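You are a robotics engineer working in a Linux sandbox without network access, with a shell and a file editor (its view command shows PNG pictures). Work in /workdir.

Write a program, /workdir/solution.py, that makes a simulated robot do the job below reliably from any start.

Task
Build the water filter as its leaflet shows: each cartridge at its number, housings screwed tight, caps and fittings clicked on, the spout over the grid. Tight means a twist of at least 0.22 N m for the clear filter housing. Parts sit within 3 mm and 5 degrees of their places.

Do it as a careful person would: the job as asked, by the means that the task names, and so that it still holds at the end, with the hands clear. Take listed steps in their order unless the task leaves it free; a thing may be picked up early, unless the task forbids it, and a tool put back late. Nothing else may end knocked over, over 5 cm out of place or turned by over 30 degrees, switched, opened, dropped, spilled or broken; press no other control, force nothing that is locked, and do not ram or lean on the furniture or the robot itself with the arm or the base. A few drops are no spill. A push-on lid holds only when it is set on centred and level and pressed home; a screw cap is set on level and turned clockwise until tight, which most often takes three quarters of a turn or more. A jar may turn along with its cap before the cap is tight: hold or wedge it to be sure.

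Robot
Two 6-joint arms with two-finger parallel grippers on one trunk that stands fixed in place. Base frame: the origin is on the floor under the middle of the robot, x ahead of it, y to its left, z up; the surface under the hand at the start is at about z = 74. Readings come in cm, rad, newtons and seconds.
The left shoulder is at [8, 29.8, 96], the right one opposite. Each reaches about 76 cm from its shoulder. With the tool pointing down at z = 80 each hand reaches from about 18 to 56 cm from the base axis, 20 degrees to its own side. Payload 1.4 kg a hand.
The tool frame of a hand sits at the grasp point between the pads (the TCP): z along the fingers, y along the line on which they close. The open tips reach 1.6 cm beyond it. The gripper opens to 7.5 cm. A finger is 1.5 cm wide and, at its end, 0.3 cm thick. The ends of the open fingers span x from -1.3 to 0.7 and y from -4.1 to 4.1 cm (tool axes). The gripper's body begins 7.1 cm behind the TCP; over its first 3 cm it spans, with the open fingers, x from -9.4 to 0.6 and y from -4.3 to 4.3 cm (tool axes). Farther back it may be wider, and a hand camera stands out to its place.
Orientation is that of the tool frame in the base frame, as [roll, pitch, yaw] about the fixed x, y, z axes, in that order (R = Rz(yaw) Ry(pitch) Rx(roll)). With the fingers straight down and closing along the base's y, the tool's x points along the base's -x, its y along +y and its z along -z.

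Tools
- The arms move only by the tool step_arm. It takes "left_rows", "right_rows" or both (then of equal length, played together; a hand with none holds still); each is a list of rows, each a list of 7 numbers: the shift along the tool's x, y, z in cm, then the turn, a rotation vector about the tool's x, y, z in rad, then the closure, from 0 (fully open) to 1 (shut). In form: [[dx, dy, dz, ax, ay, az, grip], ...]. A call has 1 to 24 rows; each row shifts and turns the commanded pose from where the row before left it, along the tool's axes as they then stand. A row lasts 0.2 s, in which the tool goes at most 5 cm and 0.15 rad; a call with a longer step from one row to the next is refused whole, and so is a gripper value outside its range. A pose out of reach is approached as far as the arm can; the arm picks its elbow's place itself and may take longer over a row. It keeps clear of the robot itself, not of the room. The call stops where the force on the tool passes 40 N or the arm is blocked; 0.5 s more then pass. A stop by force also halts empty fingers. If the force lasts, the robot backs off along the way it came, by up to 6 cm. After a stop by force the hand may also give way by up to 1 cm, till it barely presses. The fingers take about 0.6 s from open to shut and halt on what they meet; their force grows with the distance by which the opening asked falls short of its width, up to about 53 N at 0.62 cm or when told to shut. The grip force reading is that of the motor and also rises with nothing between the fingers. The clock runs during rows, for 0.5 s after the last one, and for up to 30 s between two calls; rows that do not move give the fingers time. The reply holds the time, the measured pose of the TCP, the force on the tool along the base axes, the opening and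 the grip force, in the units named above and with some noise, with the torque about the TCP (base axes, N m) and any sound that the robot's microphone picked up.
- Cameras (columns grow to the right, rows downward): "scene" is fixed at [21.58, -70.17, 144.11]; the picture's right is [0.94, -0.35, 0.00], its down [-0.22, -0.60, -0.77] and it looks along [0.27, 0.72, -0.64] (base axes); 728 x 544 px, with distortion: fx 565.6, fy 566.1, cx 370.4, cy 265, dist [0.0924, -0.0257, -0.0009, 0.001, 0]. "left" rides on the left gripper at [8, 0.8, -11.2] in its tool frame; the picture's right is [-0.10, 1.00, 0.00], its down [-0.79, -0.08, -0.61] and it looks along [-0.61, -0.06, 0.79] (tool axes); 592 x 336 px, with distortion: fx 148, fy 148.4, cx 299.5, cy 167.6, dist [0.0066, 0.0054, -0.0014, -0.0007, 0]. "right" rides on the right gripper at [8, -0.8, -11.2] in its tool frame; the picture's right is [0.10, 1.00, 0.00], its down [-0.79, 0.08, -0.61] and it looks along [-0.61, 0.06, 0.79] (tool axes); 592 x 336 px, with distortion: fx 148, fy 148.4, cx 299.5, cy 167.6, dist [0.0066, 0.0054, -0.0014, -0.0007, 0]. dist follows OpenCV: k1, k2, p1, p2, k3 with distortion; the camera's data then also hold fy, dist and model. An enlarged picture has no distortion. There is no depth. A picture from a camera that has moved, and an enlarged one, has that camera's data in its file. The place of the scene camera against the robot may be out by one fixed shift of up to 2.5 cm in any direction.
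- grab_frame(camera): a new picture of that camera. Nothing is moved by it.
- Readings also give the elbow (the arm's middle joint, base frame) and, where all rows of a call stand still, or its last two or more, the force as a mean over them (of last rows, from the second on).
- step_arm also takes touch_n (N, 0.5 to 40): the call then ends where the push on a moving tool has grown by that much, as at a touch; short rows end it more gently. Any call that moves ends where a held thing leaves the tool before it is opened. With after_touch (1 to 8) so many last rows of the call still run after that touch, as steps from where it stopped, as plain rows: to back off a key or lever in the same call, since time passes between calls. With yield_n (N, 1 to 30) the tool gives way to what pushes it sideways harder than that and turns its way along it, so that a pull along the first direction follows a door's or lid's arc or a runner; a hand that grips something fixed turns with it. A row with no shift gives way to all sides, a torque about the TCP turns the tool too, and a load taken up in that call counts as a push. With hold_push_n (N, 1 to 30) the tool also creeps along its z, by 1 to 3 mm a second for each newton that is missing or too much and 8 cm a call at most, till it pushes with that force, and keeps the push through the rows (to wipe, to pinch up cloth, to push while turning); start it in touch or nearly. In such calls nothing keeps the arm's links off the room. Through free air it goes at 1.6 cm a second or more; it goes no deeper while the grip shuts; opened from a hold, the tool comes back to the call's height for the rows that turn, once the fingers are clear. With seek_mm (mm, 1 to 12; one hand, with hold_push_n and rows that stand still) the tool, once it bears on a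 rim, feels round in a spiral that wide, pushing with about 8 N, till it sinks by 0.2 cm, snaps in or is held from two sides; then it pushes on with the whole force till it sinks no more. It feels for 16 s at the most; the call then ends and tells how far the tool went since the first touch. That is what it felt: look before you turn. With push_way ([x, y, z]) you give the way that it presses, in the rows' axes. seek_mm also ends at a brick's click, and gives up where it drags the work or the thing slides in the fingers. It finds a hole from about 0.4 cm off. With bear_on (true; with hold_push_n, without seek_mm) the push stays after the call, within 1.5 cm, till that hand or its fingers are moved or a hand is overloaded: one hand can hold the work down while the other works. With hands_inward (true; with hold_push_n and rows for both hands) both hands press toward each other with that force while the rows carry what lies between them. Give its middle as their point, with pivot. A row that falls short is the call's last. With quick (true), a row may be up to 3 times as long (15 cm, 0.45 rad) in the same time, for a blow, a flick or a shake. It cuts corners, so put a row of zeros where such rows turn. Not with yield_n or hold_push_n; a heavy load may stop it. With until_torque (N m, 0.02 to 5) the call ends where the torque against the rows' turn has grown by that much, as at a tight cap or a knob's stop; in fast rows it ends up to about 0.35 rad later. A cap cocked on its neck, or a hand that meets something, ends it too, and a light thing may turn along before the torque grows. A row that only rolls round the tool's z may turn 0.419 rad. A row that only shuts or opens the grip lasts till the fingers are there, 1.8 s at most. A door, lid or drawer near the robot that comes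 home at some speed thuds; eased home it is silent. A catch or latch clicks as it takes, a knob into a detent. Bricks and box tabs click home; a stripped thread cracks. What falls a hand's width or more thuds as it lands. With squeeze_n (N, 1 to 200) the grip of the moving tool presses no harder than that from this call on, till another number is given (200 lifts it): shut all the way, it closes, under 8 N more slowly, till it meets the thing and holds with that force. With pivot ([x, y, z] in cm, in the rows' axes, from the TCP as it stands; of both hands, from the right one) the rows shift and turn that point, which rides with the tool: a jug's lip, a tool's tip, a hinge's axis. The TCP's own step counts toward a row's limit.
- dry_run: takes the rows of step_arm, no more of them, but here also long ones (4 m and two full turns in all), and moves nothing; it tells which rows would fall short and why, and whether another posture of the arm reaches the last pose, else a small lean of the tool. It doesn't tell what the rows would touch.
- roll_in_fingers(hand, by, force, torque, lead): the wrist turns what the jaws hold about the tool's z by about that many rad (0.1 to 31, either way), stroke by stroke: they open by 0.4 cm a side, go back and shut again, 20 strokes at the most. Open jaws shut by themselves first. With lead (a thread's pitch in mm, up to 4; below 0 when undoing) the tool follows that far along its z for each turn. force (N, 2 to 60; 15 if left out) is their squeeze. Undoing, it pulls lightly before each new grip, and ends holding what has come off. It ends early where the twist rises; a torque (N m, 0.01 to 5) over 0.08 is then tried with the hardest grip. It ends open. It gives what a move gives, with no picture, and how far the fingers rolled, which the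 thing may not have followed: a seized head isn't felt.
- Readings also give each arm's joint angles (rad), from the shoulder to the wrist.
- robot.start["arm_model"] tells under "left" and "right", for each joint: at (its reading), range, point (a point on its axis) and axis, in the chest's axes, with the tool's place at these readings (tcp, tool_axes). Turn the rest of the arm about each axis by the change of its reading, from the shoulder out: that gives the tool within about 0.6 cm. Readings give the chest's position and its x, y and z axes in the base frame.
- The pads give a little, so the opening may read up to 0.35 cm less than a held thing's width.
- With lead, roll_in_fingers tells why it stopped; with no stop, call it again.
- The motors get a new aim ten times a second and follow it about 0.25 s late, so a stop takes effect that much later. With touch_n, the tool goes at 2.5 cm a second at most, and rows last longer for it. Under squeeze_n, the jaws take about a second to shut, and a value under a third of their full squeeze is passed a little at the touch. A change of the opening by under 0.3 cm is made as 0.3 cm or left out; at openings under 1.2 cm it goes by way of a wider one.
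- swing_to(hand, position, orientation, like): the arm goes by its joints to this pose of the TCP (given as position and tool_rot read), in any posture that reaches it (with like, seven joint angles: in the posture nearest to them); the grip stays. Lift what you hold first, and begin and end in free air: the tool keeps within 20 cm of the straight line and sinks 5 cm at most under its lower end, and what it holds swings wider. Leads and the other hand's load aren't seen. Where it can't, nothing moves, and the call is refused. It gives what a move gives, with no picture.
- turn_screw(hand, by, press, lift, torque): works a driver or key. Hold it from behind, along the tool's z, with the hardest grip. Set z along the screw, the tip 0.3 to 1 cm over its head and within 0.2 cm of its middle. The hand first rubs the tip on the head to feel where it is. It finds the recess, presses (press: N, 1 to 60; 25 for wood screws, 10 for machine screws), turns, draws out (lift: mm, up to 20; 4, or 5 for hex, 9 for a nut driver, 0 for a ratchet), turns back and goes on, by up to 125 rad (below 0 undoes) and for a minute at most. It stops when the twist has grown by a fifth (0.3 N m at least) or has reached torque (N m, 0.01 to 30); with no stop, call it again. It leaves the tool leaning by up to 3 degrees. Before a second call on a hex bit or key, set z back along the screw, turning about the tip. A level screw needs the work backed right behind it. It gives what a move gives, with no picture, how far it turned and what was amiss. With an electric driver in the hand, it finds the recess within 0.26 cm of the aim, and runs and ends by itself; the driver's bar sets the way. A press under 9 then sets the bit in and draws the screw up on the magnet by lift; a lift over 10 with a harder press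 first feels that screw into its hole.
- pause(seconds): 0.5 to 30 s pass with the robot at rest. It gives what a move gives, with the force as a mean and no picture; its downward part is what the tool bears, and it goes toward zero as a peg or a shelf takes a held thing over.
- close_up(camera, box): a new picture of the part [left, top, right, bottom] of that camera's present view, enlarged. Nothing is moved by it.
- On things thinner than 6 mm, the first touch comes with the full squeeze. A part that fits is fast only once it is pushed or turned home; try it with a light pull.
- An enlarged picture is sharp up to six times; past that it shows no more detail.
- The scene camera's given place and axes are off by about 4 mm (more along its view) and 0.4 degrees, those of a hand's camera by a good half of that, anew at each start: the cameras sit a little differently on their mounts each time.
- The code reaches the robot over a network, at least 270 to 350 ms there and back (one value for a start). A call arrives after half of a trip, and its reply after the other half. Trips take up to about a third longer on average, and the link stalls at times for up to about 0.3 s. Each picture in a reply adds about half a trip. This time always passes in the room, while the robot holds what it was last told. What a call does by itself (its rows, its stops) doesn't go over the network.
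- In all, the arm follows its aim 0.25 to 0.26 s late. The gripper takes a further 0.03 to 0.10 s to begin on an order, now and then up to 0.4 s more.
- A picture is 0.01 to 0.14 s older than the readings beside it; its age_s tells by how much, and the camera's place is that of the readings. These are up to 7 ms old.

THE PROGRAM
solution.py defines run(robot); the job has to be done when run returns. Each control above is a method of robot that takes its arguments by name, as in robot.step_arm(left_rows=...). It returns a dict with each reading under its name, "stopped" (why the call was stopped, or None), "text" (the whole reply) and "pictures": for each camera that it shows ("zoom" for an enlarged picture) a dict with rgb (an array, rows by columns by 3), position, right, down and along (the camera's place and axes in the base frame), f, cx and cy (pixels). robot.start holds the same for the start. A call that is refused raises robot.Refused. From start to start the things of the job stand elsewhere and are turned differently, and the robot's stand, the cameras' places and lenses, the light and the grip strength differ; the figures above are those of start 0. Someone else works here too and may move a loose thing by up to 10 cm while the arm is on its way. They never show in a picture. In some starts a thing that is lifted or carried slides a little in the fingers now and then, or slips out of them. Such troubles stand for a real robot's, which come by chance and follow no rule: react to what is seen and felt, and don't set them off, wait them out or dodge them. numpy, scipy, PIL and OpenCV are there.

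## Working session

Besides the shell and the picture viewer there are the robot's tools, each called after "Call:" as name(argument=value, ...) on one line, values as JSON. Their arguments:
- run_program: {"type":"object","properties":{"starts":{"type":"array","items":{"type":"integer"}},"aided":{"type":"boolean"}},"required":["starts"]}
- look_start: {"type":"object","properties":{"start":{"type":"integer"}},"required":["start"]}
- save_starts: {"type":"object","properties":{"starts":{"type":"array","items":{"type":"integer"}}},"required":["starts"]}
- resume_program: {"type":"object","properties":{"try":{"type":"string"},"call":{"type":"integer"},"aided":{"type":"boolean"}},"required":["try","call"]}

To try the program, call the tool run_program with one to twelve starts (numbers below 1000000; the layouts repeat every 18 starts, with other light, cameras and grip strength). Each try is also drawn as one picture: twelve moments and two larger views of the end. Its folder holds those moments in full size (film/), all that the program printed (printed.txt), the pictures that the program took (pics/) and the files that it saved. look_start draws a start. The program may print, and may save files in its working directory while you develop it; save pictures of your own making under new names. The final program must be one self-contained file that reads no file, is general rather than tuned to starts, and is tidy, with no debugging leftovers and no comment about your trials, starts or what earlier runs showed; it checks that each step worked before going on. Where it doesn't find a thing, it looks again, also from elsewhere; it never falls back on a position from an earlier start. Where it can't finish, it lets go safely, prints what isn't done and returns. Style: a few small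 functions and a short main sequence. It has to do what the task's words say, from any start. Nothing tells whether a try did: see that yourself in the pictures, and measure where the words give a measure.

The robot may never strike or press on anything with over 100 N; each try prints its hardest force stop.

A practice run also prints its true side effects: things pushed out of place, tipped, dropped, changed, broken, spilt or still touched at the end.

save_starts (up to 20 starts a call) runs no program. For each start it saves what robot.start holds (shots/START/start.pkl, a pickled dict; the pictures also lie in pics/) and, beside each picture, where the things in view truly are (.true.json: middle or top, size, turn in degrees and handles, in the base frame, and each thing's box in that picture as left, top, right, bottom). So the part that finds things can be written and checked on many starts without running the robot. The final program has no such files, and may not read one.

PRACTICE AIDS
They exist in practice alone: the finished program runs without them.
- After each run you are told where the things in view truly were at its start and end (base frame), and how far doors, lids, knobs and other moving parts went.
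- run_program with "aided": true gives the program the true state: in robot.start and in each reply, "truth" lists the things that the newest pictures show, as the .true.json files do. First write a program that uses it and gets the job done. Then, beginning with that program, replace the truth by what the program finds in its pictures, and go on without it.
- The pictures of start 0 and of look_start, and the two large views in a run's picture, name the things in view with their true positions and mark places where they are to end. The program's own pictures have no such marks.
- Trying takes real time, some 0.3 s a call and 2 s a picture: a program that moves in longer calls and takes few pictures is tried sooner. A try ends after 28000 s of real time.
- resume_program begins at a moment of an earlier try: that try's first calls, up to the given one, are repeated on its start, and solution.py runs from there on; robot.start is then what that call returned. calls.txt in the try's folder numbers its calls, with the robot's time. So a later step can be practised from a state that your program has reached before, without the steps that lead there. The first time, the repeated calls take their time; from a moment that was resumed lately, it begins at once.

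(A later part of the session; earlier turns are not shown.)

```bash
cd /workdir && cat src/d_*.py src/e_*.py src/f_*.py
```

```text
# ---------------------------------------------------------------- fitting shapes to pictures

class View:
    """A picture without distortion, the pose of its camera and the bodies that may be in the way."""

    def __init__(self, picture, camera, blockers=()):
        self.rgb, self.camera, self.blockers = picture['rgb'], camera, list(blockers)
        self.focal, self.centre = picture['f'], np.array([picture['cx'], picture['cy']])
        self.size = np.array(self.rgb.shape[1::-1])

    @cached_property
    def smooth(self):
        return cv2.GaussianBlur(np.sqrt(self.rgb + np.float32(15)), (0, 0), .8)

    @cached_property
    def tints(self):
        """Per pixel: log of red and of blue over green, and log brightness, with the table at (0, 0, 0)."""
        level = np.log(cv2.GaussianBlur(self.rgb.astype(np.float32), (0, 0), .7) + 6)
        tint = np.dstack([level[..., 0] - level[..., 1], level[..., 2] - level[..., 1], level.mean(2)])
        table = np.array([-.16, -.1, 5.05], np.float32)
        for width in (.09, .05, .03):
            near = (norm(tint[..., :2] - table[:2], axis=2) < width) & (tint[..., 2] > 4.3)
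            table = np.median(tint[near], axis=0) if near.mean() > .01 else table
        return tint - table

    def colouring(self, kind, known):
        """Two planes: how much each pixel has the kind's colour, and 0 where known bodies hide or resemble it."""
        free = np.zeros(self.rgb.shape[:2], np.uint8)
        free[1:-1, 1:-1] = 1
        for body in [*self.blockers, *known]:
            for solid in body.shape.solids:
                counts = body in self.blockers or np.ptp(solid.points[:, 2]) > 5 or kind.resembles(solid.colour)
                if counts and (apply(inv(self.camera) @ body.frame, solid.points)[:, 2] > .5).all():
                    cv2.fillConvexPoly(free, cv2.convexHull(self.pixels(body.frame, solid.points).astype(np.int32)), 0)
        free = cv2.erode(free, np.ones((3, 3))).astype(np.float32)
        return np.dstack([kind.likeness(self.tints) * free, free])

    def pixels(self, frames, points):
        seen = apply(inv(self.camera) @ frames, points)
        return seen[..., :2] / np.maximum(seen[..., 2:], .1) * self.focal + self.centre

    def extent(self, shape, frame):
        """How large the shape shows, as far as it is in the picture."""
        at = self.pixels(frame, shape.skin)
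        return at.std(0).mean() * ((at > 3) & (at < self.size - 4)).all(1).mean() ** 3

    def among(self, bodies):
        """The same view, with more bodies in the way."""
        view = copy(self)
        view.smooth, view.blockers = self.smooth, [*self.blockers, *bodies]
        return view

    def outline(self, shape, frame):
        """The edge points of the shape that the picture should show, and their normals in the picture."""
        eye = self.camera[:3, 3]
        points, ways = shape.outline(apply(inv(frame), [eye])[0])
        at = self.pixels(frame, points)
        shown = ((at > 3) & (at < self.size - 4)).all(1)
        for body, margin in [(Body(shape, frame), -.03), *((body, .07) for body in self.blockers)]:
            shown[shown] = ~body.hides(apply(frame, points[shown]), eye, margin)
        ways = unit(self.pixels(frame, points + .01 * ways) - at)
        return points[shown], (ways[:, ::-1] * (1, -1))[shown]

    def grain(self, blur):
        """At each pixel, how strongly edges nearby run one way, as a vector of twice their normal's angle."""
        image = cv2.GaussianBlur(self.smooth, (0, 0), 1)
        gx, gy = (cv2.Sobel(image, -1, *order, scale=1 / 8) for order in ((1, 0), (0, 1)))
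        xx, yy, xy = (gx * gx).sum(2), (gy * gy).sum(2), (gx * gy).sum(2)
        return cv2.GaussianBlur(np.dstack([xx - yy, 2 * xy]) / (xx + yy + .06)[..., None], (0, 0), blur)

    def edges_near(self, at, normals, reach):
        """For each pixel the offset along its normal to the likeliest edge within reach, and a weight."""
        steps = np.arange(-reach - 1, reach + 2)
        lines = at[:, None] + normals[:, None] * steps[:, None]
        profile = sum(sample(self.smooth, lines + (normals[:, ::-1] * (side, -side))[:, None]) for side in (-2, 0, 2))
        slope = norm(profile[:, 2:] - profile[:, :-2], axis=2) / 3
        left, mid, right = slope[:, :-2], slope[:, 1:-1], slope[:, 2:]
        peaks = mid * ((mid >= left) & (mid > right))
        best = np.arange(len(at)), (np.sqrt(peaks) * np.exp(-(steps[2:-2] / reach) ** 2)).argmax(1)
        shift = (left - right)[best] / np.minimum(2 * (left - 2 * mid + right)[best], -1e-6)
        return steps[2:-2][best[1]] + np.clip(shift, -1, 1), np.clip(peaks[best] / .4 - .5, 0, 1)


def sample(image, at):
    at = at.astype(np.float32)
    return cv2.remap(image, at[..., 0], at[..., 1], cv2.INTER_LINEAR, borderMode=cv2.BORDER_REPLICATE)


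class Fit:
    """A pose refined on the edges in pictures. support: the share of the outline found; certainty: its information."""

    def __init__(self, views, shape, frame, guess, spread, reaches=(7, 5, 4, 3)):
        self.frame, self.support, self.found = frame, 0, 0
        self.certainty = prior = inv(spread @ spread.T)
        for reach in reaches:
            sights = [(view, *view.outline(shape, self.frame)) for view in views]
            sights = [self.match(*sight, reach) for sight in sights if len(sight[1]) >= 12]
            if not sights:
                return
            weights = np.concatenate([sight[-1] for sight in sights])
            for _ in range(4):
                misses, slopes = map(np.concatenate, zip(*(self.misses(*sight[:-1]) for sight in sights)))
                weighted = slopes.T * weights / (1 + (3 * misses / reach) ** 2) ** 2
                self.certainty = weighted @ slopes + prior
                pull = weighted @ misses - prior @ log(inv(guess) @ self.frame)
                self.frame = self.frame @ exp(np.linalg.solve(self.certainty, pull))
        self.found = (weights * np.exp(-(misses / 1.5) ** 2)).sum()
        self.support = self.found / len(misses)

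    def match(self, view, points, normals, reach):
        at = view.pixels(self.frame, points)
        offsets, weights = view.edges_near(at, normals, reach)
        return view, points, normals, at + normals * offsets[:, None], weights

    def misses(self, view, points, normals, edges):
        """How far each point is from its edge, and how it moves toward it with a twist of the frame."""
        relative = inv(view.camera) @ self.frame
        seen = apply(relative, points)
        pull = np.c_[normals, -(normals * seen[:, :2]).sum(1) / seen[:, 2]] * view.focal / seen[:, 2:]
        pull = pull @ relative[:3, :3]
        return ((edges - view.pixels(self.frame, points)) * normals).sum(1), np.c_[pull, np.cross(points, pull)]


def locate(views, shape, guess, spread):
    """The best fit of the shape near the guess; spread holds the twists by which the guess may be out."""
    fits = [Fit(views, shape, guess, guess, spread)]
    frames, marks = guess @ exp(RANDOM.normal(size=(1500, spread.shape[1])) @ spread.T), []
    for view in views:
        points, normals = view.outline(shape, guess)
        if len(points) >= 12:
            some = RANDOM.permutation(len(points))[:150]
            nx, ny = normals[some].T
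            scatter = view.pixels(frames, points[some]).std(0).mean()
            marks.append((view, points[some], np.c_[nx * nx - ny * ny, 2 * nx * ny], scatter))
    if marks:
        for coarseness, keep, size in ((1 / 7, 10, .4), (0, 6, .15)):
            grains = [view.grain(max(2, scatter * coarseness)) for view, _, _, scatter in marks]

            def score(trials):
                return sum((sample(grain, view.pixels(trials, points)) * doubled).sum((1, 2))
                           for grain, (view, points, doubled, _) in zip(grains, marks))

            frames, _ = climb(score, frames[np.argsort(-score(frames))[:keep]], spread * size, rounds=4)
        fits += [Fit(views, shape, frame, guess, spread) for frame in frames[:3]]
    return max(fits, key=lambda fit: fit.found * fit.support)
# ---------------------------------------------------------------- an arm and its camera

FULL_OPENING = 7.5
FRICTION = np.array([.001, .003, .003, .009, .009, .009])  # how far each joint trails its command
STIFFNESS = np.array([300, 450, 290, 25, 13, 9])  # N m per rad
SCENE_VIEW = [0, 0, 728, 544]
TABLE_VIEW = [152, 0, 448, 168]  # the part of a hand's picture that the gripper leaves free


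def camera_pose(picture):
    axes = Rotation.from_matrix(np.array([picture[key] for key in ('right', 'down', 'along')]).T)
    return pose(picture['position'], axes.as_rotvec())


class Camera:
    """lens holds the data of the camera's whole picture, and camera its pose."""

    def close_up(self, box):
        return self.robot.close_up(camera=self.name, box=[int(edge) for edge in box])['pictures']['zoom']

    def zoom(self, points, margin, blockers=()):
        """A picture enlarged on these points."""
        wide = View(self.lens, self.camera)
        seen = apply(inv(self.camera), points)
        at = wide.pixels(np.eye(4), points)[seen[:, 2] > 3]
        if not ((at > 0) & (at < wide.size)).all(1).any():
            raise Setback('out of sight')
        pad = margin * wide.focal / max(np.median(seen[:, 2]), 5)
        low, high = np.maximum(at.min(0) - pad, 0), np.minimum(at.max(0) + pad, wide.size)
        half = wide.size * np.clip(((high - low) / wide.size).max(), 1 / 6, 1) / 2
        middle = np.clip((low + high) / 2, half, wide.size - half)
        return self.picture([*(middle - half), *(middle + half)], blockers)


class SceneCamera(Camera):
    """The fixed camera."""

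    def __init__(self, robot):
        self.robot, self.name = robot, 'scene'
        self.lens = robot.start['pictures']['scene']
        self.camera = camera_pose(self.lens)

    def picture(self, box, blockers=()):
        return View(self.close_up(box), self.camera, blockers)


class Arm(Camera):
    """An arm, commanded in true poses: its readings are corrected by what the calibration finds."""

    def __init__(self, robot, name):
        self.robot, self.name, self.side = robot, name, 1 if name == 'left' else -1
        self.offsets, self.shift = np.zeros(6), np.zeros(3)
        self.read(robot.start)
        self.aim, self.trail, self.closure = self.angles, np.zeros(6), 0.
        self.lens = robot.start['pictures'][name]
        self.mount = self.stated_mount = inv(forward(self.side, self.angles)) @ camera_pose(self.lens)
        self.part = self.load = self.width = self.origin = None  # what it holds, how, and where it took it

    def read(self, reply):
        self.reply = reply
        turn = Rotation.from_euler('xyz', reply[f'{self.name}_tool_rot']).as_rotvec()
        self.note(pose(reply[f'{self.name}_position'], turn))
        self.opening = reply[f'{self.name}_gripper_width']

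    def note(self, tool):
        self.angles = inverse(self.side, tool)
        self.bent = self.angles + sag(self.side, self.angles)

    @property
    def joints(self):
        return self.bent + self.offsets

    @property
    def tool(self):
        return self.place(self.joints)

    def place(self, joints):
        return pose(self.shift) @ forward(self.side, joints)

    def solve(self, tools):
        return inverse(self.side, pose(-self.shift) @ tools)

    def room(self, joints):
        """How far the joints are from the ends of their ranges."""
        return np.minimum(joints - self.offsets - LOW, HIGH - joints + self.offsets).min(-1)

    def over(self, azimuth, radius, height, lean=0., roll=0.):
        """A tool pose given from the shoulder; azimuth and roll count outward, the fingers lean away."""
        swung = pose((6, 30 * self.side, height)) @ spin('z', azimuth * self.side) @ pose((radius, 0, 0))
        return swung @ spin('y', PI - lean) @ spin('z', roll * self.side)

    def overlook(self, x, y):
        """A tool pose high above all things, in which the camera has this point of the table in its free view."""
        ahead, outward = x - 6, y * self.side - 30
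        far = np.hypot(ahead, outward)
        lean = np.clip((far - 25) / 90, .05, .5)
        radius = np.clip(far + 8.6 + 11 * lean - 37 * np.tan(lean + .27), 20, 52)
        return self.over(np.arctan2(outward, ahead), radius, 102, lean)

    @property
    def parked(self):
        """A tool pose out of the other arm's way, in sight of the base."""
        return self.over(.6, 22, 102, .15, -.4)

    def step(self, rows, **options):
        """Plays the rows; gives why they were stopped, or None."""
        rows = [[*map(float, row), self.closure] for row in rows]
        self.read(self.robot.step_arm(**{f'{self.name}_rows': rows}, **options))
        return self.reply['stopped']

    def play(self, aims, **options):
        """Commands these joint angles one after another, from the first, which is the present command."""
        tools = forward(self.side, aims)
        stopped = self.step(log(inv(tools[:-1]) @ tools[1:]), **options)
        self.aim, self.trail = (self.angles, np.zeros(6)) if stopped else (aims[-1], self.trail)
        return stopped

    def follow(self, path, speed=1., **options):
        """Moves through these joint angles, easing in and out and making up for the joints' friction."""
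        path = np.vstack([self.joints, path])
        fine = np.vstack([path[:1]] + [np.linspace(a, b, 9)[1:] for a, b in zip(path, path[1:])])
        tools = forward(self.side, fine)
        steps = log(inv(tools[:-1]) @ tools[1:])
        way = np.r_[0, np.maximum(norm(steps[:, :3], axis=1) / 4.2, norm(steps[:, 3:], axis=1) / .115).cumsum()]
        count = int(1.45 * way[-1] / speed) + 2
        if count > 24:
            half = np.searchsorted(way, way[-1] / 2).clip(1, len(way) - 2)
            return self.follow(fine[1:half + 1], speed, **options) or self.follow(fine[half + 1:], speed, **options)
        times = np.linspace(0, 1, count + 1)
        eased = way[-1] * (times / 4 + 3 / 8 * (1 - np.cos(PI * times)))
        goals = np.array([np.interp(eased, way, joint) for joint in fine.T]).T
        goals -= np.outer(times, sag(self.side, fine[-1]) - sag(self.side, fine[0]))
        aims, trail = [np.clip(self.aim, self.angles - FRICTION - .01, self.angles + FRICTION + .01)], self.trail
        for change in np.diff(goals, axis=0):
            before, trail = trail, np.clip(trail + 5 * change, -FRICTION, FRICTION)
            aims.append(aims[-1] + change + trail - before)
        self.trail = trail
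        return self.play(aims, **options)

    def line(self, tool, speed=.5, **options):
        """Moves the tool straight to a pose."""
        motion = log(inv(self.tool) @ tool)
        path = self.solve(self.tool @ exp(np.outer(np.linspace(0, 1, 6)[1:], motion)))
        if self.room(path).min() < -.02:
            raise Setback('out of reach')
        return self.follow(path, speed, **options)

    def miss(self, tool):
        """How far the tool is from a pose, in cm, counting a turn as the way that it makes at 8 cm."""
        motion = log(inv(self.tool) @ tool)
        return max(norm(motion[:3]), 8 * norm(motion[3:]))

    def update_part(self):
        """Moves the held part's pose along with the tool."""
        if self.part:
            self.part.frame = self.tool @ self.load

    def update_load(self):
        """Takes from the held part's pose how it sits in the fingers."""
        if self.part:
            self.load = inv(self.tool) @ self.part.frame

    def centre(self, goal):
        """Brings the load's foot over a point, by the two joints with the least friction."""
        joints = np.eye(6)[[0, 2]]
        for attempt in range(8):
            here = (self.tool @ self.load)[:3, 3]
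            if norm((goal - here)[:2]) < .05 + attempt / 100:
                break
            slopes = ((self.place(self.joints + 1e-3 * joints) @ self.load)[:, :3, 3] - here).T / 1e-3
            aims = self.aim, self.aim + np.linalg.solve(slopes[:2], (goal - here)[:2]) * (.9, .6) @ joints
            self.play(aims)

    def bearing(self, force):
        """The options that keep the tool pressed down with this force."""
        return dict(hold_push_n=force, push_way=(-forward(self.side, self.angles)[2, :3]).tolist())

    def seek(self):
        """Feels round for the hole on whose rim the load stands."""
        self.step(np.zeros((3, 6)), seek_mm=3, **self.bearing(8))
        self.aim, self.trail = self.angles, np.zeros(6)

    def push(self, force):
        """Pushes the load, which touches its seat, straight down and eases off; gives the force that was felt.

        Each joint is commanded beyond its angle by what its share of the force takes, so that no force goes sideways.
        """
        heights = (self.place(self.joints + 1e-3 * np.eye(7, 6, -1)) @ self.load.frame)[:, 2, 3]
        per_newton = 10 * (heights[0] - heights[1:]) / STIFFNESS
        start = self.aim
        aim, felt = start + self.solve(raised(self.tool, -.2)) - self.joints, 0
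        for _ in range(4):
            aim = aim + .7 * (force + 1 - felt) * per_newton
            stopped = self.play(np.linspace(self.aim, aim, 6))
            felt = self.reply[f'{self.name}_ft_force'][2]
            say('   push', self.reply[f'{self.name}_ft_force'], (self.tool @ self.load.frame)[:3, 3], stopped)  # dev
            if stopped or felt > force - 2:
                break
        if not stopped:
            self.play(np.linspace(self.aim, start, 6))
        return felt

    def twist(self, frame, angle):
        """Strains clockwise about the upright axis of a frame and eases off; gives the torque that was felt."""
        start = self.aim
        turned = self.solve(frame @ spin('z', -angle) @ inv(frame) @ self.tool)
        self.play(np.linspace(start, start + turned - self.joints, 4))
        self.step(np.zeros((2, 6)))
        force, torque = (self.reply[f'{self.name}_ft_{what}'] for what in ('force', 'torque'))
        felt = torque[2] + np.cross((self.tool - frame)[:3, 3] / 100, force)[2]
        self.play(np.linspace(self.aim, start, 3))
        return felt

    def grip(self, opening, squeeze=200):
        self.closure = float(np.clip(1 - opening / FULL_OPENING, 0, 1))
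        self.step(np.zeros((1, 6)), squeeze_n=squeeze)

    @property
    def camera(self):
        return self.tool @ self.mount

    def hand(self):
        """The bodies of the gripper as its camera sees them."""
        fingers = [Body(FINGERS[side], self.tool @ pose((0, side * self.opening / 2, 0))) for side in (-1, 1)]
        return fingers + [Body(PALM, self.tool)]

    def limbs(self):
        frames = pose(self.shift) @ np.array(links(self.side, self.joints))
        return [Body(shape, frames[link]) for link, shape in LIMBS.items()]

    def picture(self, box, blockers=()):
        picture = self.close_up(box)
        self.note(camera_pose(picture) @ inv(self.stated_mount))
        return View(picture, self.camera, [*self.hand(), *blockers])

    def find_fingers(self):
        """Corrects the camera's place on the gripper by where it sees the open fingers."""
        view = self.picture([180, 110, 420, 246])
        view.blockers = self.hand()[2:]
        fit = locate([view], OPEN_JAWS, self.tool, doubt(self.mount, .25, .005))
        return inv(fit.frame) @ self.camera if fit.support > .4 else None
# ---------------------------------------------------------------- finding things

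def resting(kind, frame, shift, turn):
    """The twists by which a thing that rests on something may be off this pose."""
    upright = inv(frame) @ pose(apply(frame, [kind.middle])[0])
    return doubt(upright, (shift, shift, .1 + 4 * kind.wobble), (kind.wobble, kind.wobble, turn))


def guesses(kind, colourings, base, low, high):
    """Poses in which the kind's colour, as all views see it, fills its shape and fades round it."""
    cell = max(.25, (np.prod(high - low) / 3e5) ** (1 / 3))
    grid = np.stack(np.meshgrid(*(np.arange(a, b, cell) for a, b in zip(low, high)), indexing='ij'), -1)
    total = sum(sample(colouring, view.pixels(np.eye(4), grid.reshape(len(grid), -1, 3)))
                for view, colouring in colourings.items())
    volume = (total[..., 0] / (total[..., 1] + .5)).reshape(grid.shape[:3])

    def score(frames):
        inside, around = (ndimage.map_coordinates(volume, (apply(frames, points) - low).T / cell, order=1)
                          for points in kind.probes)
        return inside.mean(0) - 2 * (around ** 2.5).mean(0)

    stride = max(1, int(kind.radius / 6 / cell))
    heat = ndimage.uniform_filter(volume.max(2), int(1.5 * kind.radius / cell))[::stride, ::stride]
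    places = grid[::stride, ::stride, 0].reshape(-1, 3)[np.argsort(-heat, None)[:1200]]
    places[:, 2] = TABLE + BASE_HEIGHT * (abs(apply(inv(base), places)[:, :2]) < (8.6, 13)).all(1)
    found = []
    for rest in kind.rests:
        turns = [0] if len(kind.twins) > 2 and abs(rest[2, 2]) > .9 else circle(24)
        frames = (pose(places)[:, None] @ spin('z', turns) @ rest).reshape(-1, 4, 4)
        frames = distinct(kind, frames[np.argsort(-score(frames))[:300]], kind.radius / 3, 14)
        found += zip(*climb(score, frames, np.array([resting(kind, f, cell * stride, .1) for f in frames]), 4, 30))
    return distinct(kind, [frame for frame, _ in sorted(found, key=lambda pair: -pair[1])], .5, 30)


def distinct(kind, frames, gap, count):
    """The first of these poses that are at least gap apart."""
    frames, chosen = np.array(frames), []
    while len(frames) and len(chosen) < count:
        chosen.append(frames[0])
        frames = frames[kind.apart(frames[0], frames) > gap]
    return np.array(chosen)


def overlap(kind, frame, colourings):
    """How much more of its colour there is within the thing's silhouette at this pose than round it, up to 1."""
    body, within, around = Body(kind, frame), np.array([0., 5.]), np.array([0., 5.])
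    points = apply(frame, np.random.default_rng(0).uniform(kind.low - 1.2, kind.high + 1.2, (500, 3)))
    for view in best_views(kind, frame, colourings):
        eye = view.camera[:3, 3]
        inside, near = (body.hides(2 * points - eye, eye, margin) for margin in (0, 1))
        values = sample(colourings[view], view.pixels(np.eye(4), points[None]))[0]
        within += inside @ values + (0, .1 * inside.sum())
        around += (near & ~inside) @ values
    within, around = within[0] / within[1], around[0] / around[1]
    return max(within - around, 0) / (within + .25)


def best_views(kind, frame, views):
    return sorted(views, key=lambda view: -view.extent(kind, frame))[:4]


def find(kind, views, known, middle, reach):
    """The best fit of a thing of this kind within reach of a point of the table, apart from the known bodies.

    The first of those is the base.
    """
    height = min(apply(kind.rests, kind.points)[..., 2].max() + BASE_HEIGHT, 13)
    colourings = {view: view.colouring(kind, known) for view in views}
    frames = guesses(kind, colourings, known[0].frame, np.r_[middle - reach, TABLE - 1],
                     np.r_[middle + reach, TABLE + height + 1.5])
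    frames = sorted(frames, key=lambda frame: -overlap(kind, frame, colourings))
    upright = [frame for frame in frames if frame[2, 2] > .9]
    fits = []
    for frame in distinct(kind, frames[:4] + upright[:2] + frames[4:], .1, 6):
        chosen = [view.among(known) for view in best_views(kind, frame, views)]
        if len(views) > 2:
            fit = Fit(chosen, kind, frame, frame, resting(kind, frame, .5, .15), (4, 3))
        else:
            each = [locate([view], kind, frame, resting(kind, frame, .35, .1)) for view in chosen]
            fit = max(each, key=lambda fit: fit.found * fit.support)
            fit.support = np.mean([fit.support for fit in each])
        fit.overlap = overlap(kind, fit.frame, colourings)
        fits.append(fit)
    return max(fits, key=lambda fit: fit.support * fit.overlap)
```

```bash
cd /workdir && cat src/g_*.py src/h_*.py src/i_*.py
```

```text
# ---------------------------------------------------------------- calibration

def find_base(camera, box, shape=BASE):
    """The pose in which a roughly calibrated camera sees the base within this box of its picture, or None."""
    view = camera.picture(box)
    tint = view.tints
    white = (norm(tint[..., :2] - (.16, .1), axis=2) < .08) & (tint[..., 2] > -.1)
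    white = cv2.GaussianBlur(white.astype(np.float32), (0, 0), 3)
    inner = np.array([(x, y, 0) for x in np.linspace(-7.5, 7.5, 6) for y in np.linspace(-12, 12, 8)])
    outer = np.array([(x, y, 0) for x in np.linspace(-12, 12, 7) for y in np.linspace(-16, 16, 9)
                      if abs(x) > 11 or abs(y) > 15])

    def score(frames):
        return sample(white, view.pixels(frames, inner)).mean(1) - sample(white, view.pixels(frames, outer)).mean(1)

    places = np.array([(x, y, TABLE + BASE_HEIGHT) for x in range(26, 70, 2) for y in range(-30, 30, 2)])
    frames = (pose(places)[:, None] @ spin('z', np.linspace(-.6, .6, 7))).reshape(-1, 4, 4)
    frames, _ = climb(score, frames[np.argsort(-score(frames))[:40:5]], doubt(np.eye(4), (1, 1, 0), (0, 0, .1)))
    for frame in frames[:4]:
        spread = np.hstack([doubt(inv(frame) @ camera.camera, 1, 4.5 / camera.lens['f']), doubt(np.eye(4), 1, .04)])
        close = camera.zoom(apply(frame, shape.points), 3)
        fit = locate([close], shape, frame, spread)
        fit = locate([close], shape, fit.frame, spread / 3)
        trace('find base', fit, [close], shape, frame)  # dev
        if fit.support > .5:
            return fit.frame
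    return None


def sight_base(arm, base, shift, turn):
    """What one picture of the base tells about the arm: its angles, the base from the camera, and a weight."""
    view = arm.zoom(apply(base, BASE.points), 1 + 2 * shift)
    wrist = inv(base) @ arm.tool @ pose((-4, 0, -15))
    spread = doubt(wrist, shift, turn)
    fit = locate([view], BASE, base, spread)
    fit = fit if fit.support > .6 else locate([view], BASE, fit.frame, spread / 2)
    if fit.support < .55 or fit.found < 200:
        return None
    play = doubt(wrist, .08, .004)
    return arm, arm.bent, inv(arm.camera) @ fit.frame, inv(np.linalg.cholesky(9 * inv(fit.certainty) + play @ play.T))


def adjust(arms, mounts, sights, base):
    """Sets the joint offsets, shoulder shift and camera mount that bring all sights to one base; gives that."""
    likely = np.r_[9, 9, 1, np.tile([.02, .02, .02, .05, .04, .04, .4, .3, .3, .05, .05, .1, .004, .004, .004], 2)]

    def misses(values):
        frame = pose((*values[:2], 0)) @ base @ spin('z', values[2])
        out = [values / likely]
        for arm, own in zip(arms, values[3:].reshape(2, -1)):
            arm.offsets, arm.shift, arm.mount = own[:6], own[6:9], mounts[arm] @ exp(own[9:])
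            mine = [sight[1:] for sight in sights if sight[0] is arm]
            if mine:
                angles, seen, weights = map(np.array, zip(*mine))
                error = log(inv(frame) @ arm.place(angles + arm.offsets) @ arm.mount @ seen)
                out.append((weights @ error[..., None]).ravel())
        return np.concatenate(out)

    values = least_squares(misses, np.zeros(len(likely)), x_scale=likely, loss='soft_l1', f_scale=3).x
    misses(values)
    return pose((*values[:2], 0)) @ base @ spin('z', values[2])


def calibrate(arms):
    """Finds the base, and calibrates both arms by looking at it from several postures; gives the base's pose."""
    base, sights, mounts = None, [], {arm: arm.mount for arm in arms}
    for arm in arms:
        arm.grip(FULL_OPENING)
        arm.follow([arm.solve(arm.over(arm.joints[0] * arm.side, 26, 103, .15))])
    for arm in arms:
        arm.follow([arm.solve(arm.parked)])
    for arm in arms:
        for x, y in [(46, 3) if base is None else base[:2, 3], (38, 10), (38, -8), (56, -8), (56, 10)]:
            arm.follow([arm.solve(arm.overlook(x, y))])
            mount = arm.find_fingers()
            arm.mount = mounts[arm] = mounts[arm] if mount is None else mount
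            seen = find_base(arm, [130, 0, 470, 193])
            if seen is not None:
                break
        else:
            raise Setback('the base is not found')
        sights.append(sight_base(arm, seen, .2, .01))
        base = adjust(arms, mounts, [s for s in sights if s], level(seen, TABLE + BASE_HEIGHT) if base is None else base)
        for joints in calibration_postures(arm, base):
            arm.follow([joints])
            sights.append(sight_base(arm, base, .5, .025))
            base = adjust(arms, mounts, [s for s in sights if s], base)
        arm.follow([arm.solve(arm.parked)])
    say('sights', [s is not None for s in sights].count(True), base[:2, 3], log(base)[5])  # dev
    return base


def calibration_postures(arm, base):
    """Varied postures above all parts, in which the base lies in the free part of the picture."""
    count = 4000
    tools = np.array([arm.over(*values) for values in RANDOM.uniform((-1.1, 26, 96, 0, 0), (0, 52, 102, .8, 0), (400, 5))])
    tools = (tools[:, None] @ exp(RANDOM.uniform(-1, 1, (400, count // 400, 6)) * (0, 0, 0, .5, 0, 1.4))).reshape(-1, 4, 4)
    joints = arm.solve(tools)
    at = View(arm.lens, np.eye(4)).pixels(inv(tools @ arm.mount) @ base, [(0, 0, 0)])[:, 0]
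    behind = apply(inv(base), tools[:, :3, 3])[:, 0] > 0
    joints = joints[(arm.room(joints) > .1) & (abs(at - (300, 95)) < (70, 30)).all(1) & ~behind]
    chosen = [arm.joints]
    while len(chosen) < 6 and len(joints):
        chosen.append(joints[norm(joints[:, None] - chosen, axis=2).min(1).argmax()])
    return sorted(chosen[1:], key=lambda angles: angles[5])
# ---------------------------------------------------------------- keeping clear

def gripper_balls():
    """Balls that fill the gripper: centre, radius with a margin, and the side of the finger that each rides on."""
    balls = [(x, y, -8.6, 1.5, 0) for x in (-7.9, -5.6, -3.2, -.9) for y in (-3.1, -1, 1, 3.1)]
    balls += [(-4.4, 0, -12, 3.2, 0), (-4.4, 0, -15.5, 4, 0), (-4.4, 0, -19.5, 4.5, 0),
              (1.5, 0, -13, 1.4, 0), (5, 0, -13, 1.4, 0), (8.6, .5, -12, 2, 0), (8.6, -.5, -12, 2, 0)]
    for z in (1.4, .7, -.1, -1, -2, -3.1, -4.3, -5.6):
        back, thick = (np.interp(-z, -FINGER_SECTIONS[:, 0], FINGER_SECTIONS[:, i]) for i in (1, 2))
        balls += [(x, side * thick / 2, z, thick / 2, side) for side in (-1, 1)
                  for x in np.linspace(back + thick / 2, .63 - thick / 2, 3 if z > -.5 else 5)]
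    balls = np.array(balls)
    return balls[:, :3], balls[:, 3] + .03 * norm(balls[:, :3] - (0, 0, 1.4), axis=1), balls[:, 4]


BALLS, BALL_RADII, BALL_SIDES = gripper_balls()
SLACK = 1.3  # by how much the fingers open wider than the thing between them


def gaps(points, radii, bodies, floor=TABLE):
    """For each set of balls, its distance from the table and the bodies, up to 3 cm."""
    flat, radii = points.reshape(-1, 3), np.broadcast_to(radii, points.shape[:-1]).ravel()
    gap = np.minimum(flat[:, 2] - floor - radii, 3)
    for body in bodies:
        corners = apply(body.frame, body.shape.skin)
        near = np.flatnonzero(flat[:, 2] - radii < corners[:, 2].max() + 3.5)
        near = near[norm(flat[near] - body.middle, axis=1) - radii[near] < body.shape.radius + 3]
        gap[near] = np.minimum(gap[near], body.shape.distance(apply(inv(body.frame), flat[near])) - radii[near])
    return gap.reshape(points.shape[:-1]).min(-1)


def clearance(tools, openings, bodies, floor=TABLE):
    """The gripper's distance from the table and the bodies at these poses."""
    balls = BALLS + np.multiply.outer(np.multiply.outer(openings, BALL_SIDES / 2), (0, 1, 0))
    return gaps(apply(tools, balls), BALL_RADII, bodies, floor)


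def freedom(arm, tools, openings, bodies):
    """The clearance, counting the trunk too, which the arm keeps off by its own readings."""
    read = forward(arm.side, arm.solve(tools) - arm.offsets)
    return np.minimum(clearance(tools, openings, bodies), clearance(read, openings, [TRUNK], -np.inf))


def backed(tools, distance=4):
    """The poses from which the open fingers come to these: up and back."""
    return pose(distance * unit(UP - tools[..., :3, 2])) @ tools


def travel(arm, tool, bodies, speed=1.):
    """Moves to a pose, as high over the bodies as the hand and its load need."""
    ends, paths = np.array([arm.tool, tool]), []
    for height in ends[:, 2, 3].max() + np.array([0, 3, 6, 10, 14, 19, 25]):
        tops = raised(ends, height - ends[:, 2, 3])
        tops = np.clip(arm.solve(tops), LOW + arm.offsets + .04, HIGH + arm.offsets - .04)
        corners = [arm.joints, *tops, arm.solve(tool)]
        path = np.vstack([np.linspace(a, b, 13)[1:] for a, b in zip(corners, corners[1:])])
        tools = arm.place(path)
        gap = freedom(arm, tools, arm.opening, bodies)
        if arm.part:
            gap = np.minimum(gap, gaps(apply(tools @ arm.load, arm.part.shape.skin), .3, bodies))
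        away = [norm(tools[:, :3, 3] - end[:3, 3], axis=1) for end in ends]
        needed = np.minimum(np.minimum(gap[0] + .15 * away[0], gap[-1] + .15 * away[1]) - .3, 2.5)
        paths.append((min((gap - needed).min(), 0), -height, ndimage.uniform_filter1d(path, 3, 0, mode='nearest')))
        if paths[-1][0] == 0:
            break
    path = np.vstack([max(paths, key=lambda option: option[:2])[2][:-1], corners[-1]])
    if arm.follow(path, speed) or arm.miss(tool) > 3:
        raise Setback('the arm did not get there')


def viewpoints(arm, point, bodies, count):
    """Tool poses from which the camera has a free, close view of a point, from ways far apart."""
    ways = unit(RANDOM.normal(size=(3000, 3)) * (1, 1, .3) + 1.2 * UP)
    eyes = point + ways * RANDOM.uniform(21, 32, (len(ways), 1))
    turns = np.cross(UP, -ways)
    turns = unit(turns) * np.arccos(-ways[:, 2:])
    cameras = pose(eyes, turns) @ spin('z', RANDOM.uniform(-PI, PI, len(ways))) @ spin('x', -.45)
    tools = cameras @ inv(arm.mount)
    good = np.flatnonzero((arm.room(arm.solve(tools)) > .1) & (ways[:, 2] > .55))
    good = good[freedom(arm, tools[good], FULL_OPENING, bodies) > 2.5]
    hidden = np.any([body.hides(eyes[good], point + 1.5 * UP, .5) for body in bodies], 0)
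    chosen, last = [], arm.joints
    while len(chosen) < count and len(good):
        apart = np.min([np.ones(len(good))] + [norm(ways[good] - ways[i], axis=1) for i in chosen], 0)
        cost = .5 * norm(arm.solve(tools[good]) - last, axis=1) + 3 * hidden + norm(eyes[good] - point, axis=1) / 20
        chosen.append(good[(cost - 4 * np.minimum(apart, .7)).argmin()])
        last = arm.solve(tools[chosen[-1]])
    return tools[chosen]


# ---------------------------------------------------------------- choosing grasps

def tool_costs(arm, tools, widths, bodies, lift, among=True):
    """How awkward these tool poses are for taking or leaving a thing; infinite where they can't be used."""
    openings = np.broadcast_to(np.minimum(widths + SLACK, FULL_OPENING), tools.shape[:-2])
    stops = tools, backed(tools), raised(tools, lift)
    room = np.min([arm.room(arm.solve(stop)) for stop in stops], 0)
    gap = np.where((room > .04) & among, 3., -1.)
    gap[gap > 0] = clearance(tools[gap > 0], openings[gap > 0], [])
    for stop in stops:
        open_yet = gap > 0
        if open_yet.any():
            gap[open_yet] = np.minimum(gap[open_yet], freedom(arm, stop[open_yet], openings[open_yet], bodies))
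    costs = (3 * np.maximum(1 - gap / .7, 0) ** 2 + 3 * np.maximum(1 - room / .35, 0) ** 2
             + (1 + tools[..., 2, 2]) + abs(tools[..., 2, 1]) + abs(arm.solve(tools)[..., 5]) / 5
             + norm(tools[..., :2, 3] - (6, 30 * arm.side), axis=-1) / 30)
    return np.where(gap > 0, costs, np.inf)


@cache
class Grasps:
    """The ways to hold a kind of thing: the tool's pose in its frame, the width held and a cost."""

    def __init__(self, kind):
        tilts = np.radians(np.arange(-133, 134, 7))
        rows = [(pose(at, (0, 0, turn)) @ spin('y', PI + tilt) @ pose((0, 0, -depth)), width, cost + .3 * depth)
                for at, turn, width, cost in PINCHES[kind] for tilt in tilts for depth in (1.1, .4)[:1 + (width > .6)]]
        frames, widths, costs = map(np.array, zip(*rows))
        fits = clearance(frames, widths + 1, [Body(kind, pose())], -np.inf) > .2
        self.kind, self.frames, self.widths, self.costs = kind, frames[fits], widths[fits], costs[fits]

    def rate(self, arms, frame, bodies, lift, among=(True, True)):
        """The costs of the grasps on the thing at this pose, by arm, turn of the thing and grasp."""
        tools = frame @ self.kind.twins[:, None] @ self.frames
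        costs = np.array([tool_costs(arm, tools, self.widths, bodies, lift, only) for arm, only in zip(arms, among)])
        usable = np.isfinite(costs).any(0)
        openings = np.broadcast_to(self.widths + SLACK, usable.shape)[usable]
        snags = [clearance(backed(tools[usable], way), openings, [Body(self.kind, frame)]) < .1 for way in (2, 4)]
        costs[:, usable] += np.where(np.any(snags, 0), np.inf, 0)
        return costs


class Hold:
    """How a thing is to be held: by which arm, with the tool at which pose in its frame, and across what width."""

    def __init__(self, arm, grasps, turn, index):
        self.arm, self.grasp, self.width = arm, grasps.kind.twins[turn] @ grasps.frames[index], grasps.widths[index]


def cheapest(costs):
    if not np.isfinite(costs.min()):
        raise Setback('there is no way to hold it')
    return np.unravel_index(costs.argmin(), costs.shape)


def plan_hold(arms, part, bodies):
    """The easiest hold on a part where it is."""
    grasps = Grasps(part.shape)
    arm, turn, index = cheapest(grasps.rate(arms, part.frame, bodies, 0) + grasps.costs)
    return Hold(arms[arm], grasps, turn, index)


def plan_stroke(arms, part, bodies):
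    """A hold on an upright part, and the angle by which it can be turned clockwise."""
    grasps = Grasps(part.shape)
    costs = grasps.rate(arms, part.frame, bodies, 0) + grasps.costs
    lengths = range(2, 11)
    length, arm, turn, index = cheapest(np.array(
        [np.max([np.roll(costs, back, 1) for back in range(length + 1)], 0) + 14 / length for length in lengths]))
    return Hold(arms[arm], grasps, turn, index), lengths[length] * 2 * PI / len(part.shape.twins)


def plan_carry(arms, part, goal, lift, bodies, stations, whim):
    """The first hold of the cheapest way to take a part to its goal, and the station to leave it at, if any.

    whim: how much the costs of the grasps are shuffled.
    """
    grasps = Grasps(part.shape)
    own = grasps.costs + whim * RANDOM.random(len(grasps.costs))
    taking = grasps.rate(arms, part.frame, bodies, 3) + own
    first, last = taking.min(1), grasps.rate(arms, goal, bodies, lift).min(1)
    ends, totals = [None], (first + last)[None]
    for among in (np.isfinite(first) | np.isfinite(last), (True, True)):
        if totals.min() < 9 + 2 * whim + 12 * (len(ends) > 1):
            break
        ends += stations()
        costs = np.array([grasps.rate(arms, frame, bodies, 3, among).min(1) for frame in ends[len(totals):]])
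        rated = costs if len(totals) == 1 else np.vstack([rated, costs])
        onward = np.full(len(rated), np.inf)
        for _ in range(3):
            holding = np.minimum(last, (rated + onward[:, None, None]).min(0)) + own
            onward = 2 + (rated + holding).min((1, 2))
        totals = first + np.vstack([last[None], rated + onward[:, None, None]])
    end, arm, index = cheapest(totals)
    say('  plan', arms[arm].name, totals.min(), first[arm, index], 'station' if end else '', 'lean', *(np.degrees(np.arccos(-(f @ grasps.frames[index])[2, 2])).round() for f in (part.frame, ends[end] if end else goal)))  # dev
    return Hold(arms[arm], grasps, taking[arm, :, index].argmin(), index), ends[end]
# ---------------------------------------------------------------- the job

def round_pinches(*levels, turns=(0,)):
    return [((0, 0, height), turn, width, cost) for height, width, cost in levels for turn in turns]


PINCHES = {  # the point between the pads, the turn of the closing line about z, the width and a cost
    RING: [((0, 2.7, .3), turn, .5, 0) for turn in (0, PI)],
    **{kind: round_pinches((8.2, 3.8, 0), (6.5, 3.8, .3)) for kind in CARTRIDGES},
    CAP: round_pinches((.85, 3, 0)),
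    HOUSING: round_pinches((9.8, 5.76, 0), (7.8, 5.6, .5), (5.8, 5.6, 1)),
    DISH: [((0, y, 1.1), PI / 2, 5.55, abs(y) / 4) for y in (-2, 0, 2)]
    + [((0, y, 1.1), 0, .22, 1.5) for y in (-4.14, 4.14)],
    GRID: [((0, y, 1.9), PI / 2, 4.7, abs(y) / 4) for y in (-2, 0, 2)],
    KNOB: round_pinches((1.4, 3, 0)),
    ELBOW: [((0, -.62, 2.12), turn + off, 3.44, .3) for turn in (0, PI) for off in (-.2, 0, .2)]
    + round_pinches((1.9, 2.2, 0), turns=(PI / 2, -PI / 2)) + round_pinches((.8, 2.2, .5), turns=circle(12)),
    SPOUT: round_pinches((1.6, 3.26, 0), (4.6, .96, 1), (7, .96, 1.5), turns=circle(24))}
SURROUNDINGS = Shape(Solid('black', block(70, 20, -BASE_HEIGHT, 6, (0, -54.5, 0))),
                     Solid('black', block(70, 20, -BASE_HEIGHT, 16, (0, 59, 0))))
STOCK = [LEAFLET, CARTRIDGES[2], RING_RACK, SPOUT_RACK, *[CAP] * 3, *[HOUSING] * 3, CARTRIDGES[1], CARTRIDGES[0],
         GRID, DISH, KNOB, SPOUT, ELBOW, *[RING] * 3]  # all loose things, those that are easily found first


class Step:
    """A step of the leaflet: a part and its seat on the base.

    heights: where it is lined up on its way down; drop: how far over the seat it is let go; proud: how high it may
    stand before it is made fast; fastening: 'click', 'screw' or None.
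    """

    def __init__(self, kind, at, heights, drop=0., proud=.2, fastening=None):
        self.kind, self.seat, self.heights, self.drop = kind, pose(at), heights, drop
        self.proud, self.fastening = proud, fastening


STEPS = [*[Step(RING, neck, [0], drop=2.25) for neck in NECKS],
         *[Step(kind, neck, [3.4], proud=.3) for kind, neck in zip(CARTRIDGES, NECKS)],
         *[Step(CAP, (x, y, 9.6), [1.15], proud=.4, fastening='click') for x, y, _ in NECKS],
         *[Step(HOUSING, (x, y, .57), [10.2, .7], .8, 1.1, 'screw') for x, y, _ in NECKS],
         Step(DISH, DISH_FRAME, [.8]), Step(GRID, (*DISH_FRAME[:2], .24), [1.75], proud=.3),
         *[Step(kind, stub, [1.8], proud=.7, fastening='click')
           for kind, stub in ((ELBOW, ELBOW_STUB), (KNOB, KNOB_STUB), (SPOUT, SPOUT_STUB))]]


def stations(kind, base, bodies):
    """Some free places where a thing may be set down to be taken anew."""
    spots = base @ pose([(x, y, -BASE_HEIGHT) for x in range(-21, 12, 4) for y in range(-36, 37, 4)])
    spots = spots[gaps(spots[:, None, :3, 3] + 4 * UP, 0, bodies) > 2.9]
    rests = kind.rests[kind is SPOUT:]
    frames = (spots[:, None, None] @ spin('z', circle(12))[:, None] @ rests).reshape(-1, 4, 4)
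    frames = RANDOM.permutation(frames)[:1000]
    frames = list(frames[gaps(apply(frames, kind.skin), 0, bodies, -np.inf) > 2][:80])
    upright = {ELBOW: (-6.8, -7.8, 0), SPOUT: SPOUT_STUB}
    if kind in upright:
        frames += list(base @ pose(upright[kind]) @ spin('z', circle(12) + RANDOM.random()))
    return frames
```

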